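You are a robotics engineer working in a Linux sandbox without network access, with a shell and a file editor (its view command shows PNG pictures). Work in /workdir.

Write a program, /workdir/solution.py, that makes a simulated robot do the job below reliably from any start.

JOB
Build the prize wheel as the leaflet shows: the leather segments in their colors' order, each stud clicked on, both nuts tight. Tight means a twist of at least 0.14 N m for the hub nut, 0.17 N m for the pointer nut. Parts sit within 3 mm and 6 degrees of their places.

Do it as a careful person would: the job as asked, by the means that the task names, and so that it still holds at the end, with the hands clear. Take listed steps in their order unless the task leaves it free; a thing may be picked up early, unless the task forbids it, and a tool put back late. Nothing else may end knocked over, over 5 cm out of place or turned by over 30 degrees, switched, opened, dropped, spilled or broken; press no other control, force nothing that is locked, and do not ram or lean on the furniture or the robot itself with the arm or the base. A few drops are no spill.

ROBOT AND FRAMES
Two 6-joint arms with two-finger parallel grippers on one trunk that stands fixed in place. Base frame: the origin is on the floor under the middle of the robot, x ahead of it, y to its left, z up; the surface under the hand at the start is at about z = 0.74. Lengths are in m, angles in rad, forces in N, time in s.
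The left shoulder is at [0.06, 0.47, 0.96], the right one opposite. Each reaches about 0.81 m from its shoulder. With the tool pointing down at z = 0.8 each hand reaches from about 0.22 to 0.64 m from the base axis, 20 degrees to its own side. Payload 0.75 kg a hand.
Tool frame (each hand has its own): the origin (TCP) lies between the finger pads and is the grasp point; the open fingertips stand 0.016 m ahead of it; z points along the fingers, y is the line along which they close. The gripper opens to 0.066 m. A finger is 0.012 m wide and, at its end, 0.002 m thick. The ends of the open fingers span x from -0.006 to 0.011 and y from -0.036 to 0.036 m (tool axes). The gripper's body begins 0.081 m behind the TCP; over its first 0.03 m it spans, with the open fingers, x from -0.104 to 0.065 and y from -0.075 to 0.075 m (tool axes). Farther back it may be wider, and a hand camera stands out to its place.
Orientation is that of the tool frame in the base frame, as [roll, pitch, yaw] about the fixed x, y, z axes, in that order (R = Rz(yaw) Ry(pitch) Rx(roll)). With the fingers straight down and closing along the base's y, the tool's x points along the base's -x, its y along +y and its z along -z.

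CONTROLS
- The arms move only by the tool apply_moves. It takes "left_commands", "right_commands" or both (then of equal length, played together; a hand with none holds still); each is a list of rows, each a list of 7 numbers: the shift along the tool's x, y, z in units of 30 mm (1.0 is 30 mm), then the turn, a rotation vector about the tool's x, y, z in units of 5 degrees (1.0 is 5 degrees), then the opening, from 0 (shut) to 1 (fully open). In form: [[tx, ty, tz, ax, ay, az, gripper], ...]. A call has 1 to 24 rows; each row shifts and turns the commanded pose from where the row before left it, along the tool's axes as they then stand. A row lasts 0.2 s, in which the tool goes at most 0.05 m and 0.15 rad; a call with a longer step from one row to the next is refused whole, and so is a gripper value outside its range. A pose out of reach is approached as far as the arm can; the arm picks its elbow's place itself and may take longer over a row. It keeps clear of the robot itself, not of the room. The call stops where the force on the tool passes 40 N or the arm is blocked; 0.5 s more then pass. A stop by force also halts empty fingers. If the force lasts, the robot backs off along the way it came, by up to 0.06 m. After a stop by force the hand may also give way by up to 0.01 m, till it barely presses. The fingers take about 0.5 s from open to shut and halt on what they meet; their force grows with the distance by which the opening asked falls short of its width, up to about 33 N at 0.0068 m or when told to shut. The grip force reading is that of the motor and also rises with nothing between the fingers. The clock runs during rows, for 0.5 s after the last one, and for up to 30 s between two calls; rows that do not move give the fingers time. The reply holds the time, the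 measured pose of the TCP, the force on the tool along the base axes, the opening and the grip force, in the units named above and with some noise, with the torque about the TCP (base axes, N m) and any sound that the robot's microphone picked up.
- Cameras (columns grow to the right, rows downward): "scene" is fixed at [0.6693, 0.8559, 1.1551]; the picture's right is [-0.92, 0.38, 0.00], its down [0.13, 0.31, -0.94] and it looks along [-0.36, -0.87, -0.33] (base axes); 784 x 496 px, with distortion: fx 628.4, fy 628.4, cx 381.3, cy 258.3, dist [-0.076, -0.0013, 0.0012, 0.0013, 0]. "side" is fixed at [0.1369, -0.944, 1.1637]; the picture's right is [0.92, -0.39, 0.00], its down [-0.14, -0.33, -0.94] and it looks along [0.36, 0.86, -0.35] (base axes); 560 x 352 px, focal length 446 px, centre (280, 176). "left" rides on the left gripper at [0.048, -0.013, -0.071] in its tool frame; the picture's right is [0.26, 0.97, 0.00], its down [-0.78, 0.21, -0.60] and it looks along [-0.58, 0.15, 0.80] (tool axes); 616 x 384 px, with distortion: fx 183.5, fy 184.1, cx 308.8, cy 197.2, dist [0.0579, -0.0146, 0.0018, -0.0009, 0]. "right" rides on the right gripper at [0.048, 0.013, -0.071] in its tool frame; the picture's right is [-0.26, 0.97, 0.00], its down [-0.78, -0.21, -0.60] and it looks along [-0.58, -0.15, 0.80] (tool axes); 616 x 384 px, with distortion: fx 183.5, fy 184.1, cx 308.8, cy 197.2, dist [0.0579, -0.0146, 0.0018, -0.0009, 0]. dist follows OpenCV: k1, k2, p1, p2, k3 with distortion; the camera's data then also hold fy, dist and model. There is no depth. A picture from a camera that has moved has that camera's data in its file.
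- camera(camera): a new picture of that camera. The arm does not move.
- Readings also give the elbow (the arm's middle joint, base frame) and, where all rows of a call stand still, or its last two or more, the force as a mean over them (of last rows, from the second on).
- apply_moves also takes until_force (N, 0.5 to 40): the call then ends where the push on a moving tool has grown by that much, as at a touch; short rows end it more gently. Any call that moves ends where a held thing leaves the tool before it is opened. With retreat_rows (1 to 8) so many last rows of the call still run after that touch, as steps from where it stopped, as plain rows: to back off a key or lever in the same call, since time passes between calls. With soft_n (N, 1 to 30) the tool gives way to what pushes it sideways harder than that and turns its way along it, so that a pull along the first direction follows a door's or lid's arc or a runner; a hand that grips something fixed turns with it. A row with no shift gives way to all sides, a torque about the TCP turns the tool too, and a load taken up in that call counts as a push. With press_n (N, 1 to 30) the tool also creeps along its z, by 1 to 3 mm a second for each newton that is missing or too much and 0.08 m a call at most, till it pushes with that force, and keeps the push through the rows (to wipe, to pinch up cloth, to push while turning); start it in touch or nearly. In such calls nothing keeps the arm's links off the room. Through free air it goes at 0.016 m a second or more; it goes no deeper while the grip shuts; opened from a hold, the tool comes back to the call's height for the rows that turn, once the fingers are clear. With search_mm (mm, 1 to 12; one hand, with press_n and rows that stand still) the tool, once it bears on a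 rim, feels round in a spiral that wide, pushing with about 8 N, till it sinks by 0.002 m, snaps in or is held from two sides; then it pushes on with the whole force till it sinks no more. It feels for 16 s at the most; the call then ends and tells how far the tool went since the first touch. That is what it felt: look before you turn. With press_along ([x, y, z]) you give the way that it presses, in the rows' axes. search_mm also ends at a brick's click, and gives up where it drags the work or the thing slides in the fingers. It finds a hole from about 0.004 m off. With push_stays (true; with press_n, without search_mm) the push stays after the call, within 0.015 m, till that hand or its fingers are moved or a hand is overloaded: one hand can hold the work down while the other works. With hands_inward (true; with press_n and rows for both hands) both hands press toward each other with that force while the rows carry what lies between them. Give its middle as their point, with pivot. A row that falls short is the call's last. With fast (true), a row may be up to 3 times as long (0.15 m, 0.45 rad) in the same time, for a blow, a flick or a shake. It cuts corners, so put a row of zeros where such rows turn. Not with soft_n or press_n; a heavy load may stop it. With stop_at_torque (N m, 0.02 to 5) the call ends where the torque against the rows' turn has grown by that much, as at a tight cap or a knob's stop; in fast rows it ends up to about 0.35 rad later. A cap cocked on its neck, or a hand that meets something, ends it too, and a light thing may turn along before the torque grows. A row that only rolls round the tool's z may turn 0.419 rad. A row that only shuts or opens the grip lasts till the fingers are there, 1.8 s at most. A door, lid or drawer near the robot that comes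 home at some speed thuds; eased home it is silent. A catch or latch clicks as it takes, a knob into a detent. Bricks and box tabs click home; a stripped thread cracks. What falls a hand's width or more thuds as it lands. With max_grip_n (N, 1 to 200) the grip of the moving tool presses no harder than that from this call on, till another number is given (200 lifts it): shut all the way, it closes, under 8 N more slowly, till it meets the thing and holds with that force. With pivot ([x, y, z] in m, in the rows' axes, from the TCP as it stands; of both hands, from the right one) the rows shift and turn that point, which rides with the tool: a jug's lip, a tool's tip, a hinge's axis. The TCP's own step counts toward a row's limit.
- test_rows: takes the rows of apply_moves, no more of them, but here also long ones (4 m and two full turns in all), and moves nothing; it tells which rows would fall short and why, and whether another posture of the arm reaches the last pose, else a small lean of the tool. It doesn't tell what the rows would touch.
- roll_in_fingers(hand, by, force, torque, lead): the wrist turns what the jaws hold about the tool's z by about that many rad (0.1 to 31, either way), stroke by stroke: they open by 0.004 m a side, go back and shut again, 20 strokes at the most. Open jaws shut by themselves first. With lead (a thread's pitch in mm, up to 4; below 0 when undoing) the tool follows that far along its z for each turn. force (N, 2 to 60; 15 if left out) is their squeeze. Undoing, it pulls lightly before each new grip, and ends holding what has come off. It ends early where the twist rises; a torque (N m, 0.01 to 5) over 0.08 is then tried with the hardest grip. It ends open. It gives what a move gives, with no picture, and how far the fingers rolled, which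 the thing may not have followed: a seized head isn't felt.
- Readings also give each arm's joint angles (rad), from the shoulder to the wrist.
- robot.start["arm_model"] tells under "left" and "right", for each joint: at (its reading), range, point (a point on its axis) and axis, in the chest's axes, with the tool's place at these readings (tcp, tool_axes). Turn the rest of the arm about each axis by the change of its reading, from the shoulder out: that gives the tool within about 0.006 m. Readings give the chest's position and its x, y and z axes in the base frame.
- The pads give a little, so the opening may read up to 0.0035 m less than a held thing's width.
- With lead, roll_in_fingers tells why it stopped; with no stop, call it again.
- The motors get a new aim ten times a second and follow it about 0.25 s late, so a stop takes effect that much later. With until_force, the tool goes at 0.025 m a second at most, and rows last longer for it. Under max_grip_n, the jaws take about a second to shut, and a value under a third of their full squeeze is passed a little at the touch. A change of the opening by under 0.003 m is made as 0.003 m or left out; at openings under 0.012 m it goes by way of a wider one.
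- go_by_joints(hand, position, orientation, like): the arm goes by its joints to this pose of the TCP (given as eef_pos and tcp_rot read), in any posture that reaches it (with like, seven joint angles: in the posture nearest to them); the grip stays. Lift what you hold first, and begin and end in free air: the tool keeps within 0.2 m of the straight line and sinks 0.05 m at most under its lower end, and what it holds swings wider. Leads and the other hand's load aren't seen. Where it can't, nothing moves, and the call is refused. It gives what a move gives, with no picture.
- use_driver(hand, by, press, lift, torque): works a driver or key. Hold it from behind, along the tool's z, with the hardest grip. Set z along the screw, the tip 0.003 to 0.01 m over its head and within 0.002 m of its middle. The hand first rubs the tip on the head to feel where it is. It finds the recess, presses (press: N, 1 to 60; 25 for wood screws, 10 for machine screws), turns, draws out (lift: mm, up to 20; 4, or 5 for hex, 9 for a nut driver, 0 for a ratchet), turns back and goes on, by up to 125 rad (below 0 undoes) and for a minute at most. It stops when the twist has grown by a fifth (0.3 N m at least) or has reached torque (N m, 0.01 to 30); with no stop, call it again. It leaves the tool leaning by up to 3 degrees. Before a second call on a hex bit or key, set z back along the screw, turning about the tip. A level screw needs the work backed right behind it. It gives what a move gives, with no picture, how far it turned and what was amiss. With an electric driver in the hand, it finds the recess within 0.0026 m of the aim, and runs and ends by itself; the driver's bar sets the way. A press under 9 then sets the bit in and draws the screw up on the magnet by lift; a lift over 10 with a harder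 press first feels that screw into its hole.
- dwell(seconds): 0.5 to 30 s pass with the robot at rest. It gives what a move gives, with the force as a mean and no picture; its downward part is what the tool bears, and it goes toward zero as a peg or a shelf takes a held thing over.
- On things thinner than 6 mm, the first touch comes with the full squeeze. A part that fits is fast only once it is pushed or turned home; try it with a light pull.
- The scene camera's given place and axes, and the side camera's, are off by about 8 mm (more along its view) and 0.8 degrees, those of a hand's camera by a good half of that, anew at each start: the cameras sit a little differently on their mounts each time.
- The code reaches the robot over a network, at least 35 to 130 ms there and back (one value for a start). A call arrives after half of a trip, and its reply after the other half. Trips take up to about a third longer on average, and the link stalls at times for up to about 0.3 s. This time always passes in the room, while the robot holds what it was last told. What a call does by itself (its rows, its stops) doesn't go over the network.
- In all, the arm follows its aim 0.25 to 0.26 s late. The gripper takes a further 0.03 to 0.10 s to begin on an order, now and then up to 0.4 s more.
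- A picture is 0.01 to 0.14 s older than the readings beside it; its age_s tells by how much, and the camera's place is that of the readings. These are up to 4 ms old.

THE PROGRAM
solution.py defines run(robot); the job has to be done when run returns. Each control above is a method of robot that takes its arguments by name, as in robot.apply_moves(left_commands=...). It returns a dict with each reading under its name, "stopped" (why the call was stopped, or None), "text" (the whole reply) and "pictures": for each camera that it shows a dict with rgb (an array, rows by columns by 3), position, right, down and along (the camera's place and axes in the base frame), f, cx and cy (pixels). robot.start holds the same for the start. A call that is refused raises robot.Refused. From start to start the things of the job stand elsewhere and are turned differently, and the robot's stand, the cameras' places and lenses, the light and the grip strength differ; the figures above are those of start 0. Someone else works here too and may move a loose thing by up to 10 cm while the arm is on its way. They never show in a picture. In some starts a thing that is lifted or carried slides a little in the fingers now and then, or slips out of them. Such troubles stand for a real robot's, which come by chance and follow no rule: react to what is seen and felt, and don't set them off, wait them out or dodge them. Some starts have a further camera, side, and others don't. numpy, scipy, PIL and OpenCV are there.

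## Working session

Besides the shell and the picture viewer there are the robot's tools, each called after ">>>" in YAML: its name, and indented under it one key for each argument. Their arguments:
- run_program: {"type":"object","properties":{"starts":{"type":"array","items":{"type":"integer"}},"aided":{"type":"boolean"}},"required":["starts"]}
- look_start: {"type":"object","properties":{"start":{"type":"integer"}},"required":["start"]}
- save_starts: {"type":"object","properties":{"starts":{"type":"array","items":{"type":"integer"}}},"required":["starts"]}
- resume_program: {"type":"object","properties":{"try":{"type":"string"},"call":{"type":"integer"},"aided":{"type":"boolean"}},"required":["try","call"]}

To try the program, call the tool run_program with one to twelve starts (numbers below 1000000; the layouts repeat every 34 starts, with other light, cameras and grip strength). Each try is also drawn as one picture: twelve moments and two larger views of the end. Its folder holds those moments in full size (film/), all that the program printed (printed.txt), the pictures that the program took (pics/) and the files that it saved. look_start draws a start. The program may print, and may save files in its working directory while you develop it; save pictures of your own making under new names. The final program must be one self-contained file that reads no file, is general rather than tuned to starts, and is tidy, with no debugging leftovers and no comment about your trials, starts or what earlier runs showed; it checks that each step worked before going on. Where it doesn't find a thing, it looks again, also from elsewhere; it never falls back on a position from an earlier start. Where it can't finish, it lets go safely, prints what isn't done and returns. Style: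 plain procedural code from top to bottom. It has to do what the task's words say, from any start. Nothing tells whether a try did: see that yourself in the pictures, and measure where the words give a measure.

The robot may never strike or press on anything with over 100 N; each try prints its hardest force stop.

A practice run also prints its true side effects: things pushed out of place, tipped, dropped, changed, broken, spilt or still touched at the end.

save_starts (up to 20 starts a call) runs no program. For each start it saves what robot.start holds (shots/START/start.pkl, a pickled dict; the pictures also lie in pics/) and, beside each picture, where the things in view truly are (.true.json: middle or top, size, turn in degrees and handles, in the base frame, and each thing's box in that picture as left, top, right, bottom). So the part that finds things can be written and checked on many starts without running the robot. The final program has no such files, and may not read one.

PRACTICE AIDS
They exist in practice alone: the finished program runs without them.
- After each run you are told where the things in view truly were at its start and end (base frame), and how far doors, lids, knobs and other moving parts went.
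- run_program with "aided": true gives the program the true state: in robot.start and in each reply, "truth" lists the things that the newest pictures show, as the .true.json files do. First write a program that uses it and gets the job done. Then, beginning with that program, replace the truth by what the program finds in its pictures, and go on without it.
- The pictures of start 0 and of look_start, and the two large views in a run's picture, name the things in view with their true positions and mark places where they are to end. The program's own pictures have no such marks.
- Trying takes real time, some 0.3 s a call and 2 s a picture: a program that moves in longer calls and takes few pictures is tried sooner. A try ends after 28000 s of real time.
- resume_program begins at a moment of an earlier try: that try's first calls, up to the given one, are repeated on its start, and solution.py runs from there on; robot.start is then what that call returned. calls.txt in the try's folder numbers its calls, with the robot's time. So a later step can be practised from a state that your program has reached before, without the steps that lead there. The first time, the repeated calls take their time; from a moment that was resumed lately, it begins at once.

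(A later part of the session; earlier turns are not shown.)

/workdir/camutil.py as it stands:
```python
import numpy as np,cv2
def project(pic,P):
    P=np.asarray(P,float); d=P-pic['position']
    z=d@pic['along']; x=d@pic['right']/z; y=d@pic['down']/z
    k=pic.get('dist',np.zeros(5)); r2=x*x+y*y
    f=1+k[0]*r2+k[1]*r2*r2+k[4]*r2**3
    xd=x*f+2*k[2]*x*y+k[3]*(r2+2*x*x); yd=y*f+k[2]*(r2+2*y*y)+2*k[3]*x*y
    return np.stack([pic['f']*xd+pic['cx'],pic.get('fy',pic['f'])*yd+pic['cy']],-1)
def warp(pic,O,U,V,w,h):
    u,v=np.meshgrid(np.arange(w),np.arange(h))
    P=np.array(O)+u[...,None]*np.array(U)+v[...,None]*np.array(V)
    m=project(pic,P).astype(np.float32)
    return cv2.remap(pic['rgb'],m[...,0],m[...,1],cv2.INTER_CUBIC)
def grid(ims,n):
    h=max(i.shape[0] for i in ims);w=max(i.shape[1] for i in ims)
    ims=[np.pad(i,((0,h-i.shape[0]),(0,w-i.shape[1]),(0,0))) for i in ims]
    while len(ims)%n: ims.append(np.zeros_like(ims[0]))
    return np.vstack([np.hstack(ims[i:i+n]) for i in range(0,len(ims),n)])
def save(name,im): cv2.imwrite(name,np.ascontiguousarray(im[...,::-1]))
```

```bash
cd /workdir && cat src/i_job.py hooks.py dev.py exp.py
```

```text
# ---------------------------------------------------------------- the steps of the leaflet

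# For each kind of part: what it sits on, its seat there, and how high over the seat it meets the pin's tip and
# can last be held up by missing the pin (mm).
SEATS = {'bush': ('plinth', (0, 0, 19.6), 66, 60), 'disc': ('plinth', (0, 0, 35.8), 50, 44),
         'segment': ('disc', (66.3, 0, 7.8), 22.2, 22.2), 'stud': ('disc', (66.3, 0, 21.8), 8.2, 8.2),
         'cover': ('plinth', (0, 0, 60), 25.5, 9.7), 'hub nut': ('plinth', (0, 0, 78), 7.5, 7.5),
         'post': ('plinth', (125.4, 0, 19.6), 76.4, 67.7), 'arrow': ('plinth', (125.4, 0, 79.6), 16.4, 7.7),
         'pointer nut': ('plinth', (125.4, 0, 89.6), 6.4, 6.4)}
NUT_TWISTS = {'hub nut': 0.14, 'pointer nut': 0.17}
PECKS = [(0, 0), (0, 0)] + [(size * np.cos(k * 2.4), size * np.sin(k * 2.4))
                            for k, size in enumerate(np.linspace(1, 2.8, 10) * MM)]


def mounted(kind):
    return [thing for thing in world.things.values() if thing.kind == kind and thing.mounted]


def open_seats(name):
    """The poses on its base that a part may take."""
    kind = PARTS[name][0]
    seat = pose(np.array(SEATS[kind][1]) * MM)
    ring = [turned(np.eye(4), -k * 60 * DEG) @ seat for k in range(6)]
    if kind == 'segment' and name != SEGMENTS[0]:
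        first = world.things[SEGMENTS[0]].local
        return [ring[(round(-heading(first[:3, 3]) / (60 * DEG)) + SEGMENTS.index(name)) % 6]]
    if kind in ('segment', 'stud'):
        return [seat for seat in ring if all(norm((seat - other.local)[:2, 3]) > 0.02 for other in mounted(kind))]
    return [turned(seat, np.pi if kind == 'arrow' else 0)]


def seat_options(name):
    """Where a part's seats are, or can be brought by turning the wheel."""
    base = world.things[SEATS[PARTS[name][0]][0]]
    options = [option(place(base) @ seat) for seat in open_seats(name)]
    for turn in np.arange(-180, 180, 15) * DEG if base.kind == 'disc' else ():
        options += [option(turned(place(base), turn) @ seat, 0.8 + 0.4 * abs(turn), turn) for seat in open_seats(name)
                    if 0 < abs(turn) < (61 if len(open_seats(name)) > 3 else 181) * DEG]
    return options


def fetch(name):
    """Gets a part into a hand with a grip that suits a seat: it is righted, slid or handed on as needed."""
    kind, handed_on, turns = PARTS[name][0], False, 0
    for _ in range(10):
        thing = locate(name)
        if lean(place(thing)) > 30 * DEG:
            plan = plan_righting(thing)
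            if plan is None:
                thing.sure = False
                raise Trouble(f'the {name} cannot be set upright')
            log('RIGHT', name, plan.hand.name, plan.cost, lean(plan.target) / DEG)
            take(thing, plan)
            put_down(plan.hand, plan.target)
            continue
        options = seat_options(name)
        plan = plan_move(thing, options, 0 if kind in NUT_TWISTS else 60 if kind == 'disc' else 45)
        if plan and turns and plan.turn:
            plan = plan_move(thing, [choice for choice in options if not choice.turn]) or plan
        log('PLAN', name, plan and (plan.hand.name, plan.tilt, round(plan.turn / DEG), round(plan.cost, 2)))
        if plan is None or plan.cost > 4 and not handed_on and kind != 'disc':
            receiver = nearest_hand(place(world.things['plinth'])[:3, 3] if SEATS[kind][0] == 'disc'
                                    else options[0].frame[:3, 3])
            if span(receiver, middle(thing)) > EASY_SPAN + 0.01:
                relay = plan_move(thing, free_places(thing, receiver, nearest_hand(middle(thing))))
                if relay and (plan is None or span(receiver, options[0].frame[:3, 3]) < 0.6):
                    log('RELAY', name, relay.hand.name, relay.tilt, relay.cost, relay.target[:3, 3])
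                    take(thing, relay)
                    put_down(relay.hand, relay.target)
                    handed_on = True
                    continue
        if plan is None:
            slide(thing)
        elif plan.turn:
            turn_wheel(wheel_turn() + plan.turn, 7 * DEG)
            turns += 1
        else:
            take(thing, plan)
            return plan
    raise Trouble(f'the {name} cannot be picked up')


def stir(hand, tool, radius, push, twist=0.0):
    """Rubs the held part round a level spiral while bearing down."""
    point, path = carry(tool, PAD), []
    for step, size in enumerate(np.r_[np.linspace(0.4, 1, 12), 0]):
        shift = size * radius * spin(step * 60 * DEG * Z)[:, 0]
        path.append(joints_at(hand, pose(point + shift, spin(size * twist * np.sin(step) * Z)) @ pose(-point) @ tool))
    follow(hand, path, force=-push * Z)


def thread_on(hand, target):
    """Lowers the held part over its pin. Gives its seat on the base."""
    thing = hand.held
    base, (tip, entry) = world.things[SEATS[thing.kind][0]], np.array(SEATS[thing.kind][2:]) * MM
    seat = min(open_seats(thing.name), key=lambda seat: norm((place(base) @ seat - target)[:3, 3]))
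    twist = 4 * DEG if thing.kind in ('post', 'arrow') else 0.0

    def home():
        frame = same_turn(place(base) @ seat, target)
        if thing.shape.symmetry in (1, 4):
            turn = heading((inverse(place(base) @ seat) @ frame)[:3, 0])
            frame = turned(frame, -wrap(turn, 2 * np.pi / thing.shape.symmetry))
        return frame

    def goal(height, aside=(0, 0)):
        return pose([*aside, height]) @ home() @ inverse(thing.local)

    def height():
        return (place(thing) - home())[2, 3]

    def inspect():
        look(hand, thing, *[world.things['plinth']] * (base.kind == 'disc'), base)
        check_hold(hand)
        if not reachable(hand, goal(0), 0.15):
            raise Trouble(f'the {thing.name} has slid in the fingers')

    off = lambda: np.r_[(place(thing) - home())[:3, 3] * 1e3, spin_vector((place(thing) @ inverse(home()))[:3, :3]) / DEG].round(1)
    travel(hand, over(hand, goal(tip), 0.035))
    unsettle(thing, 1.5)
    unsettle(base, 1)
    inspect()
    glide(hand, goal(tip + 0.012))
    for aside in PECKS:
        inspect()
        glide(hand, goal(tip + 0.004, aside), 0.01)
        settle(hand, goal(tip + 0.004, aside), 0.7 * MM, 3)
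        log('ready', off())
        glide(hand, goal(entry - 1.5 * MM, aside), 0.004, learn=0)
        log('touch', off())
        if thing.kind in NUT_TWISTS:
            return seat
        glide(hand, goal(entry - 2 * MM, aside), force=-3 * Z)
        log('bear', off(), force(hand))
        for radius in (1.5 * MM, 3 * MM)[:1 + (base.kind != 'disc')]:
            if height() > entry - 3.5 * MM:
                stir(hand, goal(entry - 2 * MM, aside), radius, 3, twist)
                log('stir', off(), force(hand))
        if height() < entry - 3.5 * MM:
            break
        relax(hand)
        glide(hand, goal(tip + 0.012), 0.01)
        unsettle(thing, 0.7)
        unsettle(base, 1.5 if base.kind == 'disc' else 0.5)
    else:
        raise Trouble(f'the {thing.name} does not find its pin')
    for push in (2, 4, 7):
        glide(hand, goal(0), 0.008, force=-push * Z)
        log('lower', off(), force(hand))
        if height() > 1.5 * MM:
            stir(hand, goal(max(0, height() - 0.005)), 1.5 * MM, push, twist / 2)
            log('stir', off(), force(hand))
        if height() < 1.5 * MM:
            break
    return seat


def click_on(hand):
    """Pushes the held stud home."""
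    joints = hand.joints
    start = place(hand)
    for push in (10, 18, 25, 31):
        follow(hand, [joints] * 2, force=-push * Z)
        log('push', push, ((place(hand) - start)[:3, 3] * 1e3).round(1), force(hand))
        if 'click' in hand.reply['text']:
            break
    follow(hand, [joints], force=-1 * Z)


def leave_seated(hand, seat):
    """Lets go of the held part on its seat and checks that it stays there."""
    thing, hand.held = hand.held, None
    base = world.things[SEATS[thing.kind][0]]
    hang(thing, base)
    open_and_back_off(hand, thing)
    thing.local = same_turn(seat, thing.local)
    forget(thing, [1 * MM, 1 * MM, 2 * MM, 0.02, 0.02, 0.05])
    thing.mounted = True
    unsettle(world.things['disc'], 3 * world.things['disc'].mounted)
    look(hand, *{world.things['plinth']: 0, base: 0, thing: 0})
    log('LEFT', thing.name, mmdeg(gap(same_turn(seat, thing.local), thing.local)), truth_near(thing))
    thing.local = same_turn(seat, thing.local)
    forget(thing, [0.3 * MM, 0.3 * MM, 0.3 * MM, 0.003, 0.003, 0.02])


def recover():
    """Frees both hands after a mishap."""
    for hand in world.hands.values():
        thing = hand.held
        if thing and abs(hand.opening + 1.2 * MM - thing.shape.width) < 4 * MM:
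            relax(hand)
            glide(hand, aloft(hand, place(hand)), 0.01)
            places = free_places(thing, hand, hand)
            tools = [option(turned(end.frame, k * 30 * DEG) @ inverse(thing.local), end.cost)
                     for end in places for k in range(12)]
            end = cheapest(hand, tools, release_opening(thing), thing, np.inf)
            if end:
                put_down(hand, end.frame @ thing.local)
        if hand.held:
            hang(thing, None)
            hand.held, thing.sure = None, False
        if hand.grip == 0:
            set_grip(hand, min(hand.opening + 0.01, FULL_OPENING))


def mount(name):
    for _ in range(5):
        try:
            plan = fetch(name)
            mark(name + '_held')
            seat = thread_on(plan.hand, plan.target)
            if name in STUDS:
                click_on(plan.hand)
            if name in NUT_TWISTS:
                mark(name + '_on')
                raise SystemError('nut')
            leave_seated(plan.hand, seat)
            mark(name)
            return
        except Trouble as trouble:
            log('TROUBLE', trouble)
            recover()
    raise Trouble(f'the {name} could not be mounted')


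def near_both_arms(spindle, _):
    return sum((span(hand, spindle) - limit).clip(0) / 0.02 for hand, limit in zip(world.hands.values(), (0.66, 0.62)))


def under_right_arm(spindle, pin):
    right = world.hands['right']
    handover = np.array([0.35, 0, MAT])
    return ((span(right, spindle) - EASY_SPAN + 0.01).clip(0) + (span(right, pin) - EASY_SPAN + 0.005).clip(0)
            + (0.15 - norm(spindle - handover)).clip(0) / 2 + (0.08 - norm(pin - handover)).clip(0) / 2) / 0.01


# ================= development hooks
import os, sys, pickle, types, time as _time, traceback
np.set_printoptions(precision=3, suppress=True, linewidth=200)
cv2.setNumThreads(1)
_m = types.ModuleType('rec'); _m.Record = Record; Record.__module__ = 'rec'; sys.modules['rec'] = _m
D = Record(calls=0, pics=0, truth={}, t=0.0, t0=_time.time(), f=None)
def log(*a):
    D.f.write('[%d %.0f] ' % (D.calls, D.t) + ' '.join(str(x) for x in a) + '\n'); D.f.flush()
class _P(pickle.Pickler):
    def persistent_id(self, o):
        if isinstance(o, Proxy): return 'robot'
        if isinstance(o, Record) and hasattr(o, 'hulls'):
            return next((k for k, s in SHAPES.items() if s is o), None)
        if isinstance(o, dict) and 'text' in o and 'stopped' in o: return 'none'
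class _U(pickle.Unpickler):
    def persistent_load(self, k): return D.robot if k == 'robot' else SHAPES.get(k)
def save_state(name, extra=None):
    with open(name, 'wb') as f: _P(f).dump((vars(world), extra, D.calls))
def load_state(name):
    w, extra, D.base = _U(open(name, 'rb')).load(); vars(world).clear(); vars(world).update(w); return extra
class Proxy:
    def __init__(self, r): self.r = r; self.start = r.start; self.Refused = r.Refused
    def __getattr__(self, n):
        def f(**k):
            r = getattr(self.r, n)(**k); D.calls += 1; D.t = r.get('time', D.t)
            if r.get('truth'): D.truth = r['truth']
            if n == 'camera': D.picture = r['pictures'][k['camera']]
            elif n != 'test_rows':
                odd = [l for l in r['text'].split('\n') if not l.startswith(('time', 'left_', 'right_', 'chest', 'left joints', 'right joints'))]
                if odd or r['stopped']: log('   REPLY', n, {a: b for a, b in k.items() if 'commands' not in a and a != 'press_along'}, odd)
            return r
        return f
_snap = snap
def snap(hand):
    v = _snap(hand); D.pics += 1
    save_state('snap%03d.pkl' % D.pics, (hand.name, D.picture, D.truth)); return v
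_drive = drive; D.drives = []
def drive(hand, path, **o):
    before = hand.command.copy(), hand.joints.copy(); ok = _drive(hand, path, **o)
    D.drives.append((D.calls, hand.name, np.r_[force(hand), hand.reply[hand.name + '_wrist_torque']], hand.held and hand.held.kind, before, np.array(path), hand.joints.copy(), hand.slack.copy())); return ok
def force(hand): return np.array(hand.reply[hand.name + '_ft_force'])
def mmdeg(g): return (g * np.r_[[1e3] * 3, [1 / DEG] * 3]).round(1)
def mark(name):
    save_state('st_%s.pkl' % name); log('STATE', name, 'call', D.calls)
def truth_line(names=None):
    out = []
    for t in D.truth:
        w = t['name'].split(); n = w[0] if 'segment' in w else w[-1]
        if names is None or n in names: out.append('%s %s y%d t%d z%s' % (n, t['centre'], t['yaw'], t['tilt'], t['foot_top_z'][0]))
    return '; '.join(out)
def truth_near(thing):
    c = [(norm(middle(thing) - t['centre']), t) for t in D.truth if thing.name.split()[0] in t['name'].split() or thing.name == 'plinth']
    if not c: return 'T:none'
    d, t = min(c, key=lambda x: x[0])
    return 'T:far' if d > 0.03 else 'T:%s y%d t%d z%s' % (((t['centre'] - middle(thing)) * 1e3).round(0), t['yaw'], t['tilt'], t['foot_top_z'])
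_run = globals().get('run')
def run(robot):
    D.robot = Proxy(robot); D.f = open('log.txt', 'w')
    try:
        experiment(D.robot)
    except Exception:
        log(traceback.format_exc()); print(traceback.format_exc()[-120:])
    pickle.dump(D.drives, open('drives.pkl', 'wb')); save_state('st_end.pkl')
    log('END', D.pics, 'pics', '%.0f s real' % (_time.time() - D.t0)); print('calls', D.calls, 'pics', D.pics, 'real %.0f' % (_time.time() - D.t0))
import os,glob,pickle,sys
os.environ['OMP_NUM_THREADS']='1';os.environ['OPENBLAS_NUM_THREADS']='1'
exec(compile(''.join(open(f).read() for f in sorted(glob.glob('/workdir/src/*.py'))+['/workdir/hooks.py']),'core','exec'))
cv2.setNumThreads(1)
from camutil import grid,save
np.set_printoptions(precision=3,suppress=True,linewidth=200)
START0=pickle.load(open('/workdir/shots/0/start.pkl','rb'))
def overlay(view,bodies,k=2,others=None,col=(0,255,0),im=None,gamma=1):
    if im is None: im=cv2.resize((255*(view.rgb.clip(0,255)/255)**gamma).astype(np.uint8),None,fx=k,fy=k,interpolation=cv2.INTER_CUBIC)
    for i,(shape,frame) in enumerate(bodies):
        p,_,_=visible_edges(view,shape,frame,bodies[:i]+bodies[i+1:] if others is None else others)
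        for u in project(view,carry(frame,p)):
            a=np.round((u+0.5)*k-0.5).astype(int)
            if 0<=a[1]<im.shape[0] and 0<=a[0]<im.shape[1]: im[a[1],a[0]]=col
    return im
def logview(l):
    h=world.hands[l['cam']];h.opening=l['r'][l['cam']+'_grip_width'];return make_view(h,l['pic'])
def truth_err(T,quiet=False):
    out=[]
    for t in T:
        w=t['name'].split();n=w[0] if 'segment' in w else w[-1]
        c=[x for k,x in world.things.items() if k.split()[0]==n]
        if not c: out.append(n+':MISSING');continue
        th=min(c,key=lambda x:norm(carry(place(x),x.shape.middle)-t['centre']));F=place(th);e=(carry(F,th.shape.middle)-t['centre'])*1e3
        out.append('%s(%.0f %.0f %.0f%s)'%(n,*e,' t%.0f/%d'%(lean(F)/DEG,t['tilt']) if t['tilt'] or lean(F)>2*DEG else ''))
    return ' '.join(out)
def scene(view,k=1,**kw):
    enter(view);b=blockers(view);return overlay(view,b,k,**kw)
RUNS25=[137,139,140,141,146,148,153,157,159,162,166,167]
def load25(s):
    D.robot=None
    views,low,close,studs,shift=load_state(f'/workdir/runs/025_start{s}/data.pkl')
    for v in views+low+[v for c in close for v in c[2]]: v.rgb=v.rgb.astype(np.float32)
    return views,low,close,studs,shift
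def crop_at(v,point,k=3,half=24,bodies=(),gamma=0.8):
    enter(v);C=inverse(place(v.hand.camera));u=project(v,carry(C,point)).round().astype(int)
    im=overlay(v,[(s,C@F) for s,F in bodies],k,others=blockers(v,[t for t in world.things.values() if t.kind=='stud']),gamma=gamma)
    im=np.pad(im,((half*k,half*k),(half*k,half*k),(0,0)))
    if not (0<=u[0]<616 and 0<=u[1]<384): return np.zeros((2*half*k,2*half*k,3),np.uint8)
    return im[u[1]*k:(u[1]+2*half)*k,u[0]*k:(u[0]+2*half)*k].copy()
def experiment(robot):
    begin_estimate(robot.start); begin_motion(robot)
    global snap
    truths = {}; old = snap
    def snap(hand):
        v = old(hand)
        for t in D.truth:
            if 'stud' in t['name'] or 'plinth' in t['name']: truths[tuple(np.round(t['centre'], 2))] = t
        return v
    views = survey(); study(views); T = world.things; mark('survey')
    h = world.hands['left']; low = []
    for x, y in ((-0.165, -0.05), (-0.165, 0.1), (-0.165, 0.25), (-0.165, 0.4), (-0.02, 0.42)):
        p = carry(place(T['mat']), [x, y, 0.008])
        travel(h, vantage(h, p, 0.085, 0)); low.append(snap(h))
    pl = [t for t in truths.values() if 'plinth' in t['name']][0]
    shift = (middle(T['plinth']) - pl['centre']) * [1, 1, 0]
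    studs = sorted([t for t in truths.values() if 'stud' in t['name']], key=lambda t: t['centre'][2]); close = []
    for t in studs[:3]:
        p = np.array(t['centre']) + shift
        close.append((t, p, views_of(p, 0.035, (-110, 0, 110))))
    for v in views + low + [v for c in close for v in c[2]]: v.rgb = v.rgb.clip(0, 255).astype(np.float16); v.colours = None
    save_state('data.pkl', (views, low, close, studs, shift))
    set_grip(h, 0); log('grip', h.reply['left_grasp_force'])
```

```bash
cd /workdir && cat t17.py t19.py t18.py; ls runs; ls runs/024_start6 runs/023_start6; cat t6.py t12.py t15.py
```

```text
from dev import *
def edge_field(rgb, faint):
    tones=np.log(rgb.clip(0)+16)
    slopes=cv2.Sobel(tones,cv2.CV_32F,1,0)/8+1j*cv2.Sobel(tones,cv2.CV_32F,0,1)/8
    return np.square(slopes).sum(2)/(np.square(abs(slopes)).sum(2)+faint**2)
def round_spots(views,radius,height,skip,faint=0.06,th=1.0,wid=1.3):
    grid=np.dstack(np.meshgrid(np.arange(0.2,0.78,MM),np.arange(-0.7,0.7,MM),[0],indexing='ij')).astype(np.float32)
    grid[...,2]=np.where(on_mat(grid,-1*MM),MAT,TABLE)+height
    r=int(radius+4);o=np.add.outer(1j*np.arange(-r,r+1),np.arange(-r,r+1))
    ring=np.exp(-0.5*np.square((abs(o)-radius)/wid));kernel=ring/ring.sum()*np.exp(2j*np.angle(o))
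    total=np.zeros(grid.shape[:2]);weights=np.zeros(grid.shape[:2])
    on=on_mat(grid,-1*MM)
    for v in views:
        enter(v);C=place(v.hand.camera);taken=(~v.inside).astype(np.uint8)
        for b in blockers(v,skip+[world.things['mat']]): paint(v,*b,taken)
        free=(1-cv2.dilate(taken,disk(5))).astype(np.float32)
        R=th*(C[2,3]-MAT);win=np.s_[max(0,int((C[0,3]-R-0.2)/MM)):int((C[0,3]+R-0.2)/MM),max(0,int((C[1,3]-R+0.7)/MM)):int((C[1,3]+R+0.7)/MM)]
        for floor in (MAT,TABLE):
            pts=grid[win].copy();pts[...,2]=floor+height
            seen=carry(inverse(C),pts);px=project(v,seen).astype(np.float32)
            ok=cv2.remap(free,px,None,cv2.INTER_NEAREST)*(seen[...,2]>0.02)
            f=edge_field(cv2.remap(v.rgb,px,None,cv2.INTER_CUBIC),faint)*ok
            s=cv2.filter2D(f.real.astype(np.float32),-1,kernel.real)+cv2.filter2D(f.imag.astype(np.float32),-1,kernel.imag)
            w=ok*(on[win]==(floor==MAT))*(1-np.square(norm(pts[...,:2]-C[:2,3])/R)).clip(0)
            total[win]+=w*cv2.dilate(s,disk(3));weights[win]+=w
    m=(total/(weights+0.4)*in_work_area(grid)).astype(np.float32)
    pk=(m==cv2.dilate(m,disk(2*int(radius)+5)))&(m>0.05)
    return sorted(zip(m[pk],grid[pk]),key=lambda x:-x[0]),m
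if __name__=='__main__':
  import time
  ims=[]
  for s in RUNS25:
    views,low,close,studs,shift=load25(s)
    skip=[t for t in world.things.values() if t.kind=='stud']
    t0=time.time();c,m=round_spots(views+(low if len(sys.argv)>1 else []),8.3,7.5*MM,skip)
    lab=[np.array(t['centre'])+shift for t in studs]
    print(s,'%.1fs'%(time.time()-t0),' '.join('%.2f%s'%(a,'*' if min(norm((p-l)[:2]) for l in lab)<0.008 else ' ') for a,p in c[:10]))
    for a,p in c[:10]:
        v=min(views+low,key=lambda v:(enter(v),norm(place(v.hand.camera)[:3,3]-p+[0.05,0,0]))[1]);ims.append(crop_at(v,p,3,20));cv2.putText(ims[-1],'%.2f'%a,(2,12),0,0.4,(255,255,255),1)
    ims+=[ims[-1]*0]*(10-len(c[:10]))
  save('v/a.png',grid(ims,10))
from t17 import *
def all_stances(step=20):
    return [spin(yaw*Z)@spin(tilt*DEG*Y) for tilt in (0,30,60,90,110,130,155,180) for yaw in np.linspace(0,2*np.pi,max(1,round(360/step*np.sin(tilt*DEG))),endpoint=False)]
def match(views,shape,point,skip,faint=0.03,bias=0.15,reach=7):
    steps=np.arange(-reach,reach+1)*MM;shifts=np.dstack(np.meshgrid(steps,steps,[0]))
    floors={floor_height(point+0.012*spin(k*Z)[:,0]) for k in range(6)}
    frames=[]
    for rot in all_stances():
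        for fl in floors:
            f=rested(shape,rot,point);frames.append(raised(f,fl-floor_height(point)))
    total=np.zeros((len(frames),)+shifts.shape[:2])
    for v in views:
        enter(v);C=inverse(place(v.hand.camera));others=blockers(v,skip);field=edge_field(v.rgb,faint)*v.inside
        off=project(v,carry(C,point+shifts))-project(v,carry(C,point))
        for f,t in zip(frames,total):
            pts,spans,shown=visible_edges(v,shape,C@f,others)
            if len(pts)<10: continue
            px,across,_=edge_rows(v,C@f,pts,spans)
            u=np.clip((px+off[:,:,None]).round().astype(int),0,[615,383])
            s=((field[u[...,1],u[...,0]]*(across@[1,-1j])**2).real-bias).sum(2)*1.5/v.lens[0,0]*carry(C,point)[2]/(2*np.pi*7.8*MM)
            t+=cv2.dilate(s,disk(3))/len(views)
    best=total.reshape(len(frames),-1).max(1);out=[]
    for i in np.argsort(-best):
        out.append((best[i],pose(shifts.reshape(-1,3)[total[i].argmax()])@frames[i]))
    return out
if __name__=='__main__':
  import time
  ims=[]
  if len(sys.argv)>1: exec(sys.argv[1])
  for s in RUNS25:
    views,low,close,studs,shift=load25(s);sh=SHAPES['stud']
    skip=[t for t in world.things.values() if t.kind=='stud'];line=[]
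    for t,p,vs in close:
        t0=time.time();r=match(vs,sh,p,skip);a,F=r[0];rival=next(x for x in r if x[1][:3,2]@F[:3,2]<0.6)
        line.append('t%3d: %3.0f %.2f (%3.0f %.2f) dz%3.0f'%(t['tilt'],lean(F)/DEG,a,lean(rival[1])/DEG,rival[0],(carry(F,sh.middle)[2]-p[2])*1e3))
        for v in vs: ims.append(crop_at(v,p,4,22,[(sh,F)]))
    print(s,' | '.join(line),'%.1fs'%(time.time()-t0))
  save('v/a.png',grid(ims,9))
from t17 import *
import t17
def area(points):
    o=points-place(world.things['mat'])[:3,3]
    return (o[...,0]>-0.215)&((o[...,0]<0.18)|(abs(o[...,1])>0.25))&(abs(o[...,1])<0.56)
t17.in_work_area=area
V=[dict(radius=8.3),dict(radius=8.3,faint=0.03),dict(radius=7.8,faint=0.03),dict(radius=7.8,faint=0.04,th=0.8),dict(radius=7.5,faint=0.04,wid=2),dict(radius=7.8,faint=0.02,wid=1.0)]
for s in RUNS25:
    views,low,close,studs,shift=load25(s);out=[]
    skip=[t for t in world.things.values() if t.kind=='stud'];lab=[np.array(t['centre'])+shift for t in studs]
    for k in V:
        c,m=round_spots(views,height=7.5*MM,skip=skip,**k)
        true=[a for i,(a,p) in enumerate(c) if i<5 or min(norm((p-l)[:2]) for l in lab)<0.008]
        if len(true)<6: true=[a for a,p in c[:6]]
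        out.append('%.2f/%.2f'%(min(true[:6]),max(a for a,p in c if a not in true[:6])))
    print(s,*out)
003_start0
004_start0
005_start0
006_start0
007_start0
007_start26
008_start35
008_start45
008_start51
008_start52
008_start54
008_start55
008_start57
008_start64
009_start0
010_start0
011_start0
012_start0
013_start0
014_start0
015_start0
016_start0
017_start0
017_start105
017_start35
017_start70
018_start105
018_start35
018_start70
019_start35
019_start70
020_start0
021_start1
021_start6
021_start9
022_start6
023_start6
024_start6
025_start137
025_start139
025_start140
025_start141
025_start146
025_start148
025_start153
025_start157
025_start159
025_start162
025_start166
025_start167
runs/023_start6:
calls.txt
drives.pkl
film
film.png
log.txt
pics
printed.txt
snap001.pkl
snap002.pkl
snap003.pkl
snap004.pkl
snap005.pkl
snap006.pkl
solution.py
st_end.pkl

runs/024_start6:
calls.txt
drives.pkl
film
film.png
log.txt
pics
printed.txt
snap001.pkl
snap002.pkl
snap003.pkl
snap004.pkl
snap005.pkl
snap006.pkl
snap007.pkl
snap008.pkl
snap009.pkl
snap010.pkl
snap011.pkl
snap012.pkl
snap013.pkl
snap014.pkl
snap015.pkl
snap016.pkl
solution.py
st_end.pkl
from dev import *
D.robot=None
import glob
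def show(path,k=2,crop=None):
    name,pic,truth=load_state(path);h=world.hands[name];v=make_view(h,pic);im=scene(v,k)
    return im if crop is None else im[crop[1]*k:crop[3]*k,crop[0]*k:crop[2]*k]
if __name__=='__main__':
    run=sys.argv[1]
    save('v/a.png',grid([show(f'runs/{run}/snap{int(n):03d}.pkl',2,(120,0,520,280)) for n in sys.argv[2:]],2))
from dev import *
D.robot=None
def crop_on(path, name, k=5, half=45, draw=True, gamma=1):
    hn,pic,truth=load_state(path);h=world.hands[hn];v=make_view(h,pic);enter(v)
    t=world.things[name];ok=track(v,t);F=inverse(place(h.camera))@place(t)
    u=project(v,carry(F,t.shape.middle)).astype(int)
    im=overlay(v,[(t.shape,F)] if draw else [],k,others=blockers(v,[t]),gamma=gamma)
    im=np.pad(im,((half*k,half*k),(half*k,half*k),(0,0)))
    if not (0<=u[0]<616 and 0<=u[1]<384): return np.zeros((2*half*k,2*half*k,3),np.uint8)
    return im[u[1]*k:(u[1]+2*half)*k,u[0]*k:(u[0]+2*half)*k].copy()
if __name__=='__main__':
    run,name=sys.argv[1:3]
    ims=[crop_on(f'runs/{run}/snap{int(n):03d}.pkl',name,4,50,gamma=0.6) for n in sys.argv[3:]]
    save('v/a.png',grid(ims,4))
from dev import *
D.robot=None
from t12 import crop_on
run,name=sys.argv[1:3]
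ims=[]
for f in sorted(glob.glob(f'runs/{run}/snap*.pkl')):
    hn,pic,truth=load_state(f);h=world.hands[hn]
    if D.base not in [int(a) for a in sys.argv[3:]]: continue
    v=make_view(h,pic);enter(v);t=world.things[name];F=inverse(place(h.camera))@place(t)
    u=project(v,carry(F,t.shape.middle)).astype(int);k,half=5,40
    im=overlay(v,[(t.shape,F)],k,others=blockers(v,[t]),gamma=0.8)
    im=np.pad(im,((half*k,half*k),(half*k,half*k),(0,0)));ims.append(im[u[1]*k:(u[1]+2*half)*k,u[0]*k:(u[0]+2*half)*k].copy())
    print(f,D.base,middle(t),lean(place(t))/DEG,truth_line(['stud']) if 0 else '')
save('v/a.png',grid(ims,4))
```

```bash
cd /workdir && sed -n '/^def experiment/,$p' runs/024_start6/solution.py; echo ------; cut -c1-230 runs/024_start6/log.txt | tail -90; tail -30 runs/021_start6/log.txt | cut -c1-200
```

```text
def experiment(robot):
    load_state('/workdir/runs/021_start6/st_hub nut_on.pkl'); T = world.things
    for h in world.hands.values(): take_reply(h, robot.start)
    h = world.hands['right']; nut = h.held
    off = lambda: np.r_[(place(nut) - place(T['plinth']))[:3, 3] * 1e3].round(2)
    state = lambda: (off(), 'z %.2f' % (place(h)[2, 3] * 1e3), 'q6 %.3f' % h.joints[5], 'defl %.3f' % ((h.command - h.joints)[5] * 10.4), force(h), h.reply['right_wrist_torque'], h.opening, h.reply['right_grasp_force'])
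    def turn(angle, push=None, **o):
        start, c = place(h), place(T['plinth'])[:3, 3]
        n = int(abs(angle) / 0.12) + 1
        path = [joints_at(h, about(c, -angle * k / n) @ start) for k in range(1, n + 1)]
        aims, before, slack = [], free_joints(h), h.slack
        for joints in path:
            sag, play = droop(h, joints)
            if push: joints = joints - push * Z @ levers(h, joints, PAD) / JOINT_STIFFNESS
            slack = np.where(abs(joints - before) > 5e-4, np.sign(joints - before), slack)
            aims.append(joints - sag + play * slack); before = joints
        drive(h, aims, **o)
        if not push: anchor(h, 0.5)
    def shut(f):
        h.grip = 0; take_reply(h, robot.apply_moves(right_commands=[[0] * 7], max_grip_n=f))
    glide(h, raised(place(h), 4 * MM)); turn(-2.6 - h.joints[5]); look(h, nut, T['plinth']); log('back', *state())
    goal = lambda z: pose(place(T['plinth'])[:3, 3] + z * Z - place(nut)[:3, 3]) @ place(h)
    settle(h, goal(0.088), 0.7 * MM, 3); log('ready', *state())
    glide(h, goal(0.084), 0.004, learn=0); log('touch', *state())
    glide(h, goal(0.083), force=-3 * Z); log('bear', *state())
    turn(5.2, 3); log('turn', *state())
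    for s in range(11):
        relax(h); set_grip(h, 0.04); hang(nut, T['plinth']); h.held = None
        turn(-2.6 - h.joints[5]); loosen(nut, [0.3 * MM, 0.3 * MM, 0.5 * MM, 0, 0, 0]); look(h, nut, T['plinth']); log('back', *state())
        g = pose(place(T['plinth'])[:3, 3] * [1, 1, 0] + (place(nut)[2, 3] + 0.012) * Z, place(h)[:3, :3]) @ pose([-2.5 * MM, 0, -11 * MM])
        settle(h, g, 1 * MM, 2)
        shut(10); hang(nut, h); h.held = nut; log('shut', *state())
        try:
            turn(5.2, 1, stop_at_torque=0.1); log('turn', *state())
        except Trouble as t:
            log(t, *state())
            if off()[2] < 79.5: break
    relax(h); set_grip(h, 0.04); hang(nut, T['plinth']); h.held = None
    turn(-h.joints[5]); look(h, nut, T['plinth']); log('back', *state(), truth_line(['plinth', 'cover', 'disc']))
    shut(200); log('shut', *state())
    for k in range(30):
        drive(h, [h.command + [0, 0, 0, 0, 0, 0.012]]); log('ramp', *state())
        if k % 5 == 4: snap(h); log(truth_line(['plinth', 'cover', 'disc']))
    relax(h); set_grip(h, 0.04)
    look(h, nut, T['plinth']); log('end', *state())
------
[3 940] look hub nut True 0.77 plinth None 0.94
[3 940] back [-0.57 -0.45 85.93] z 863.80 q6 -2.593 defl 0.020 [ 6.4  7.9 -3.6] [-0.09, 0.16, -0.13] 0.0286 22.6
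[6 943] ready [ 0.21  1.1  88.9 ] z 866.75 q6 -2.598 defl -0.046 [-7.4 -6.6  0.6] [0.09, 0.0, -0.09] 0.0286 23.1
[7 944] touch [ 0.59  1.14 84.52] z 862.34 q6 -2.598 defl -0.062 [1.9 2.3 7.2] [-0.08, 0.13, -0.05] 0.0286 22.8
[8 945] bear [ 0.96  1.34 84.28] z 862.06 q6 -2.599 defl -0.050 [4.1 4.7 9.9] [-0.05, 0.14, -0.12] 0.0286 23.0
[10 955] turn [-0.41  0.72 83.06] z 860.83 q6 2.568 defl 0.150 [ 8.1  5.5 -0.1] [-0.11, 0.11, 0.11] 0.0283 22.5
[15 967] look hub nut True 0.69 plinth None 0.94
[15 967] back [-0.44  0.46 83.55] z 861.28 q6 -2.571 defl -0.030 [ 4.  5. -3.] [0.03, -0.09, -0.11] 0.0403 0.0
[17 969] shut [-0.44  0.46 83.55] z 859.48 q6 -2.579 defl -0.013 [-5.1 -4.3  0.6] [0.06, -0.09, 0.09] 0.0286 9.1
[19 982] turn [-1.19 -0.06 82.6 ] z 858.53 q6 2.596 defl 0.126 [ 8.4  6.8 -2.4] [-0.1, 0.09, 0.17] 0.0286 9.0
[24 994] look hub nut True 0.76 plinth None 0.94
[24 994] back [-0.93 -0.06 82.89] z 859.08 q6 -2.585 defl -0.016 [ 6.8  7.4 -2.7] [-0.05, 0.08, -0.15] 0.0395 0.0
[27 997] shut [-0.93 -0.06 82.89] z 858.98 q6 -2.582 defl 0.040 [-7.1 -6.4  0.7] [0.16, -0.12, 0.17] 0.0286 8.6
[29 1007] turn [-0.47 -0.55 81.42] z 857.51 q6 2.604 defl 0.123 [ 6.1  6.5 -2.7] [-0.11, 0.03, 0.13] 0.0286 8.5
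[34 1019] look hub nut True 0.78 plinth None 0.94
[34 1019] back [-0.34 -0.26 81.68] z 857.13 q6 -2.594 defl -0.003 [ 7.   6.8 -3.7] [-0.01, -0.07, -0.08] 0.0395 0.0
[37 1022] shut [-0.34 -0.26 81.68] z 857.57 q6 -2.604 defl 0.015 [-3.2 -2.2  2. ] [-0.11, 0.07, -0.05] 0.0286 9.1
[39 1036] turn [-0.25 -0.38 80.61] z 856.50 q6 2.589 defl -0.007 [ 4.9  5.5 -3.6] [0.09, 0.16, 0.13] 0.0286 8.9
[44 1048] look hub nut True 0.71 plinth None 0.94
[44 1048] back [-0.24 -0.39 81.03] z 855.99 q6 -2.586 defl -0.072 [ 7.2  7.5 -2.2] [-0.04, 0.05, -0.13] 0.0395 0.0
[47 1051] shut [-0.24 -0.39 81.03] z 856.75 q6 -2.584 defl 0.046 [-5.2 -4.4 -0.8] [0.02, -0.14, 0.06] 0.0291 8.4
[49 1065] turn [-0.09 -0.33 77.04] z 852.75 q6 2.599 defl 0.179 [3.1 3.6 2.6] [-0.08, 0.03, 0.17] 0.0286 8.3
[54 1077] look hub nut True 0.72 plinth None 0.94
[54 1077] back [-0.52 -0.07 78.84] z 853.00 q6 -2.608 defl 0.033 [-7.9 -6.   0.3] [0.02, -0.11, -0.08] 0.0398 0.1
[56 1079] shut [-0.52 -0.07 78.84] z 854.08 q6 -2.612 defl -0.019 [9.  7.8 0.5] [-0.08, 0.12, -0.17] 0.0289 8.6
[58 1091] turn [-0.27 -0.45 78.36] z 853.61 q6 2.578 defl 0.170 [7.4 8.1 0.8] [-0.11, -0.01, 0.2] 0.0289 8.0
[63 1103] look hub nut True 0.69 plinth None 0.94
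[63 1103] back [-0.48 -0.39 78.98] z 854.80 q6 -2.609 defl 0.002 [-5.8 -6.1  1. ] [0.06, 0.0, -0.13] 0.0398 0.0
[64 1104] shut [-0.48 -0.39 78.98] z 854.63 q6 -2.607 defl -0.026 [-2.6 -0.2  2.8] [-0.09, 0.14, -0.12] 0.0291 8.1
[66 1120] turn [-0.1  -1.83 77.77] z 853.42 q6 2.586 defl 0.183 [ 8.   8.3 -4.4] [0.01, 0.07, 0.2] 0.0294 10.3
[71 1131] look hub nut True 0.64 plinth None 0.94
[71 1131] back [-0.25 -1.07 78.51] z 853.97 q6 -2.605 defl -0.004 [-7.9 -6.6  0.4] [0.12, -0.01, -0.15] 0.0403 0.0
[73 1134] shut [-0.25 -1.07 78.51] z 853.77 q6 -2.612 defl 0.015 [-2.3 -1.8  0.8] [-0.11, 0.09, -0.12] 0.0291 8.4
[74 1135]    REPLY apply_moves {'stop_at_torque': 0.1} ['stopped in row 3 (right hand): the torque grew by the amount asked; the commanded pose is now the measured one']
[74 1135] the right arm was stopped: stopped in row 3 (right hand): the torque grew by the amount asked; the commanded pose is now the measured one [-0.12 -0.95 78.45] z 853.72 q6 -2.386 defl 0.000 [-2.5 -0.6  0.1] [0.01, 0.04, -0
[78 1142] look hub nut True 0.77 plinth None 0.94
[78 1142] back [ 0.43 -0.58 78.44] z 861.01 q6 0.053 defl 0.110 [-6.  -8.4  0.1] [0.14, 0.0, 0.08] 0.04 0.1 plinth [0.405, -0.173, 0.8] y-90 t0 z0.752; disc [0.378, -0.173, 0.805] y152 t0 z0.788; cover [0.378, -0.173, 0.821] y162 
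[79 1143] shut [ 0.43 -0.58 78.44] z 861.03 q6 0.057 defl 0.063 [-4.  -3.4  1.6] [0.04, 0.05, 0.0] 0.0289 22.7
[80 1144] ramp [ 0.43 -0.58 78.44] z 861.02 q6 0.061 defl 0.147 [-2.8 -3.6  1.2] [0.11, 0.04, 0.19] 0.0289 22.5
[81 1145] ramp [ 0.43 -0.58 78.44] z 861.12 q6 0.070 defl 0.179 [-3.7 -3.1  0.8] [0.02, 0.13, 0.23] 0.0289 23.1
[82 1146] ramp [ 0.43 -0.58 78.44] z 861.11 q6 0.091 defl 0.091 [-2.4 -4.   1. ] [0.07, 0.14, 0.23] 0.0289 22.9
[83 1146] ramp [ 0.43 -0.58 78.44] z 861.11 q6 0.099 defl 0.132 [-2.4 -3.8  1.2] [-0.16, 0.03, 0.27] 0.0289 22.9
[84 1147] ramp [ 0.43 -0.58 78.44] z 861.11 q6 0.113 defl 0.109 [-2.2 -3.6  1.2] [0.08, 0.17, 0.22] 0.0286 23.5
[85 1147] plinth [0.405, -0.173, 0.8] y-90 t0 z0.752; disc [0.378, -0.173, 0.805] y152 t0 z0.788; cover [0.378, -0.173, 0.821] y162 t0 z0.812
[86 1148] ramp [ 0.43 -0.58 78.44] z 861.12 q6 0.117 defl 0.191 [-2.2 -3.1  2.2] [-0.13, 0.04, 0.27] 0.0286 23.0
[87 1149] ramp [ 0.43 -0.58 78.44] z 861.02 q6 0.138 defl 0.101 [-2.4 -4.2 -0.4] [0.02, 0.22, 0.19] 0.0286 23.2
[88 1150] ramp [ 0.43 -0.58 78.44] z 861.02 q6 0.145 defl 0.152 [-2.3 -4.5  1.2] [-0.14, 0.01, 0.24] 0.0286 22.9
[89 1150] ramp [ 0.43 -0.58 78.44] z 861.01 q6 0.162 defl 0.100 [-2.8 -4.8  0.9] [0.15, 0.1, 0.22] 0.0286 23.1
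[90 1151] ramp [ 0.43 -0.58 78.44] z 861.01 q6 0.174 defl 0.096 [-3.3 -4.6  0.4] [0.14, 0.1, 0.26] 0.0283 22.9
[91 1151] plinth [0.405, -0.173, 0.8] y-90 t0 z0.752; disc [0.378, -0.173, 0.805] y152 t0 z0.788; cover [0.378, -0.173, 0.821] y162 t0 z0.812
[92 1152] ramp [ 0.43 -0.58 78.44] z 861.02 q6 0.179 defl 0.169 [-3.  -4.   0.6] [-0.04, -0.03, 0.32] 0.0283 23.5
[93 1153] ramp [ 0.43 -0.58 78.44] z 861.01 q6 0.202 defl 0.058 [-2.  -4.5 -0.2] [0.07, 0.22, 0.26] 0.0283 22.7
[94 1154] ramp [ 0.43 -0.58 78.44] z 861.02 q6 0.205 defl 0.153 [-1.9 -2.4  0.8] [-0.12, 0.13, 0.38] 0.0281 23.3
[95 1154] ramp [ 0.43 -0.58 78.44] z 861.02 q6 0.214 defl 0.176 [-2.8 -4.6  0.4] [0.16, 0.13, 0.31] 0.0281 22.9
[96 1155] ramp [ 0.43 -0.58 78.44] z 861.02 q6 0.229 defl 0.149 [ 1.1 -2.2  1.8] [-0.09, 0.1, 0.32] 0.0281 22.8
[97 1155] plinth [0.405, -0.173, 0.8] y-90 t0 z0.752; disc [0.378, -0.173, 0.805] y152 t0 z0.788; cover [0.378, -0.173, 0.821] y162 t0 z0.812
[98 1156] ramp [ 0.43 -0.58 78.44] z 861.02 q6 0.234 defl 0.223 [ 1.2 -1.4  2.7] [-0.13, 0.06, 0.37] 0.0281 22.7
[99 1157] ramp [ 0.43 -0.58 78.44] z 861.01 q6 0.245 defl 0.232 [0.6 0.4 2. ] [-0.11, 0.08, 0.38] 0.0281 23.4
[100 1158] ramp [ 0.43 -0.58 78.44] z 861.02 q6 0.255 defl 0.256 [ 0.8 -2.1  2.3] [-0.15, 0.05, 0.4] 0.0281 22.6
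[101 1158] ramp [ 0.43 -0.58 78.44] z 861.01 q6 0.268 defl 0.239 [ 0.7 -1.4  1.3] [-0.08, 0.01, 0.41] 0.0281 23.2
[102 1159] ramp [ 0.43 -0.58 78.44] z 861.01 q6 0.281 defl 0.235 [-3.4 -5.6  1.2] [0.01, -0.02, 0.44] 0.0281 23.4
[103 1159] plinth [0.405, -0.173, 0.8] y-90 t0 z0.752; disc [0.378, -0.173, 0.805] y152 t0 z0.788; cover [0.378, -0.173, 0.821] y162 t0 z0.812
[104 1160] ramp [ 0.43 -0.58 78.44] z 861.01 q6 0.294 defl 0.221 [-0.2 -1.4  0.4] [-0.08, 0.13, 0.41] 0.0281 23.1
[105 1161] ramp [ 0.43 -0.58 78.44] z 860.91 q6 0.306 defl 0.221 [-0.5 -2.4  1.4] [-0.08, 0.0, 0.4] 0.0281 23.3
[106 1161] ramp [ 0.43 -0.58 78.44] z 860.92 q6 0.317 defl 0.232 [ 0.5 -1.9  1.7] [-0.09, 0.07, 0.4] 0.0281 23.4
[107 1162] ramp [ 0.43 -0.58 78.44] z 860.91 q6 0.329 defl 0.234 [ 0.3 -0.9  1.7] [-0.05, 0.06, 0.43] 0.0281 22.8
[108 1163] ramp [ 0.43 -0.58 78.44] z 860.91 q6 0.341 defl 0.233 [ 0.7 -1.3  0.8] [-0.1, 0.05, 0.37] 0.0281 23.4
[109 1163] plinth [0.405, -0.172, 0.8] y-90 t0 z0.752; disc [0.378, -0.173, 0.805] y152 t0 z0.788; cover [0.378, -0.173, 0.821] y162 t0 z0.812
[110 1164] ramp [ 0.43 -0.58 78.44] z 861.02 q6 0.352 defl 0.238 [ 0.6 -2.   2.5] [-0.11, -0.01, 0.4] 0.0281 23.6
[111 1165] ramp [ 0.43 -0.58 78.44] z 861.02 q6 0.365 defl 0.236 [ 1.9 -1.6  0.9] [-0.05, 0.03, 0.38] 0.0281 23.2
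[112 1165] ramp [ 0.43 -0.58 78.44] z 861.02 q6 0.375 defl 0.252 [ 0.3 -1.4  2.3] [-0.07, 0.03, 0.42] 0.0281 23.3
[113 1166] ramp [ 0.43 -0.58 78.44] z 861.01 q6 0.388 defl 0.237 [-2.2 -4.6  0.9] [-0.04, -0.06, 0.46] 0.0281 22.9
[114 1167] ramp [ 0.43 -0.58 78.44] z 861.01 q6 0.400 defl 0.242 [ 0.7 -1.9  1.6] [-0.16, 0.03, 0.45] 0.0281 23.3
[115 1167] plinth [0.405, -0.172, 0.8] y-90 t0 z0.752; disc [0.378, -0.173, 0.805] y152 t0 z0.788; cover [0.378, -0.173, 0.821] y162 t0 z0.812
[118 1169] look hub nut True 0.72 plinth True 0.93
[118 1169] end [ 0.34  0.14 78.54] z 860.81 q6 0.399 defl -0.001 [1. 1. 0.] [-0.03, 0.08, -0.02] 0.0403 0.0
[118 1169] END 16 pics 430 s real
[659 900] grasp hub nut [ 0.5 -0.3  0.9  0.1  0.3 -0.2]
[662 902] look hub nut True 0.90
[662 902] held 0.0286 [ 1.2 -0.7  0.9  0.2 -0.4 -0.6]
[664 906] look hub nut True 0.90 mat None 0.99
[666 908] put down [-0.9  1.3 -0.3 -0.2  0.   0. ]
[670 911] look hub nut True 0.95
[670 911] PLAN hub nut ('right', 0, 0, np.float64(0.0))
[673 922] look hub nut True 0.89 mat True 0.99
[675 923] look hub nut True 0.87
[678 926] grasp hub nut [-1.1  0.9 -1.4  0.3 -0.4 -0.8]
[681 928] look hub nut True 0.82
[681 928] held 0.0286 [-0.2 -2.  -2.1 -0.8  0.6 -0.6]
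[681 928] STATE hub nut_held call 681
[683 931] look hub nut True 0.83 plinth True 0.94
[685 932] look hub nut True 0.79 plinth None 0.94
[686 933] ready [ 0.6 -0.1 11.5 -0.1 -0.1 -0. ]
[687 934] touch [ 0.2  0.4  6.1  0.2  0.  -0.1]
[687 934] STATE hub nut_on call 687
[687 934] Traceback (most recent call last):
  File "solution.py", line 1827, in run
    experiment(D.robot)
    ~~~~~~~~~~^^^^^^^^^
  File "solution.py", line 1840, in experiment
    mount('hub nut')
    ~~~~~^^^^^^^^^^^
  File "solution.py", line 1747, in mount
    raise SystemError('nut')
SystemError: nut

[687 934] END 170 pics 1403 s real
```

```bash
cd /workdir && tail -50 runs/021_start1/log.txt | cut -c1-200; echo ....; tail -40 runs/021_start9/log.txt | cut -c1-200; grep STATE runs/021_start6/log.txt | tail -12
```

```text
[532 750] bear [-0.5  0.   2.6  0.1  0.2  0.1] [-0.3 -1.   3.3]
[533 752] lower [-0.1  0.1  0.3  0.   0.1  0.1] [-3.3  2.7  5.5]
[534 752] push 10 [ 0.   0.2 -1.4] [ 2.1 -2.8 12. ]
[535 754]    REPLY apply_moves {} ['heard: snap']
[535 754] push 18 [-0.6 -0.2 -2.6] [ 1.1 -1.  18.6]
[536 755] push 25 [-0.9 -0.  -2.6] [-7.5  9.3 24. ]
[537 756] push 31 [-1.1  0.1 -2.8] [ 1.  -0.2 31.1]
[542 760] look plinth True 0.95 disc True 0.69 stud 4 True 0.97
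[542 760] LEFT stud 4 [-0.2 -0.1 -0.4 -0.1 -0.   0. ] T:[-7.  3. -0.] y51 t0 z[0.81, 0.825]
[542 760] STATE stud 4 call 542
[547 771] not found stud 5 0
[558 799] not found stud 5 1
[588 849] not found stud 5 2
[588 849] TROUBLE the stud 5 is not to be found
[588 849] RIGHT stud 5 left 9.446436020760157 45.48571037887919
[590 853] look stud 5 True 0.67 mat True 0.94
[592 855] look stud 5 True 0.58
[595 858] grasp stud 5 [ 0.5  0.1 -1.8 -0.3  0.3 -0.2]
[598 860] look stud 5 True 0.56
[598 860] held 0.014 [ 0.2  0.7 -1.2  0.2  1.8  1.4]
[601 869] look stud 5 True 0.56 mat None 0.94
[603 871] put down [ 1.   0.  -5.7 -0.6  0.7  0.9]
[607 874] look stud 5 True 0.57
[612 886] not found stud 5 0
[623 912] not found stud 5 1
[653 961] not found stud 5 2
[653 961] TROUBLE the stud 5 is not to be found
[653 961] RIGHT stud 5 left 4.595475604429434 25.00001720145317
[655 967] look stud 5 True 0.55 mat True 0.97
[657 968] look stud 5 False 0.54
[657 968] TROUBLE the stud 5 cannot be gripped as planned
[662 979] not found stud 5 0
[673 1006] not found stud 5 1
[703 1054] not found stud 5 2
[703 1054] TROUBLE the stud 5 is not to be found
[703 1054] RIGHT stud 5 left 4.597919130061613 25.00049674813062
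[705 1059] look stud 5 False 0.54 mat True 0.99
[705 1059] TROUBLE the stud 5 is not where it was
[705 1059] Traceback (most recent call last):
  File "solution.py", line 1827, in run
    experiment(D.robot)
    ~~~~~~~~~~^^^^^^^^^
  File "solution.py", line 1836, in experiment
    for name in ('bush', 'disc') + SEGMENTS + STUDS: mount(name)
                                                     ~~~~~^^^^^^
  File "solution.py", line 1754, in mount
    raise Trouble(f'the {name} could not be mounted')
<run_path>.Trouble: the stud 5 could not be mounted

[705 1059] END 198 pics 1440 s real
....
    ~~~~~^^^^^^^^^^^^
  File "solution.py", line 1806, in drive
    before = hand.command.copy(), hand.joints.copy(); ok = _drive(hand, path, **o)
                                                           ~~~~~~^^^^^^^^^^^^^^^^^
  File "solution.py", line 884, in drive
    raise Trouble(f'the {hand.name} arm was stopped: {hand.reply["stopped"]}')
<run_path>.Trouble: the left arm was stopped: stopped in row 2 (left hand): the force on the tool passed its limit at 40 N (the readings are from after the stop); the commanded pose is now the measure

During handling of the above exception, another exception occurred:

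Traceback (most recent call last):
  File "solution.py", line 1827, in run
    experiment(D.robot)
    ~~~~~~~~~~^^^^^^^^^
  File "solution.py", line 1836, in experiment
    for name in ('bush', 'disc') + SEGMENTS + STUDS: mount(name)
                                                     ~~~~~^^^^^^
  File "solution.py", line 1753, in mount
    recover()
    ~~~~~~~^^
  File "solution.py", line 1729, in recover
    put_down(hand, end.frame @ thing.local)
    ~~~~~~~~^^^^^^^^^^^^^^^^^^^^^^^^^^^^^^^
  File "solution.py", line 1440, in put_down
    glide(hand, goal(), force=-1.5 * Z)
    ~~~~~^^^^^^^^^^^^^^^^^^^^^^^^^^^^^^
  File "solution.py", line 912, in glide
    follow(hand, line(hand, place(hand), goal, spacing), **options)
    ~~~~~~^^^^^^^^^^^^^^^^^^^^^^^^^^^^^^^^^^^^^^^^^^^^^^^^^^^^^^^^^
  File "solution.py", line 900, in follow
    drive(hand, aims)
    ~~~~~^^^^^^^^^^^^
  File "solution.py", line 1806, in drive
    before = hand.command.copy(), hand.joints.copy(); ok = _drive(hand, path, **o)
                                                           ~~~~~~^^^^^^^^^^^^^^^^^
  File "solution.py", line 884, in drive
    raise Trouble(f'the {hand.name} arm was stopped: {hand.reply["stopped"]}')
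<run_path>.Trouble: the left arm was stopped: stopped in row 2 (left hand): the force on the tool passed its limit at 42 N (the readings are from after the stop); the commanded pose is now the measure

[577 773] END 128 pics 1213 s real
[410 553] STATE stud 4_held call 410
[447 591] STATE stud 4 call 447
[482 652] STATE stud 5_held call 482
[502 672] STATE stud 5 call 502
[555 762] STATE stud 6_held call 555
[572 779] STATE stud 6 call 572
[588 804] STATE dragged call 588
[617 844] STATE cover_held call 617
[630 857] STATE cover call 630
[646 875] STATE aligned call 646
[681 928] STATE hub nut_held call 681
[687 934] STATE hub nut_on call 687
```

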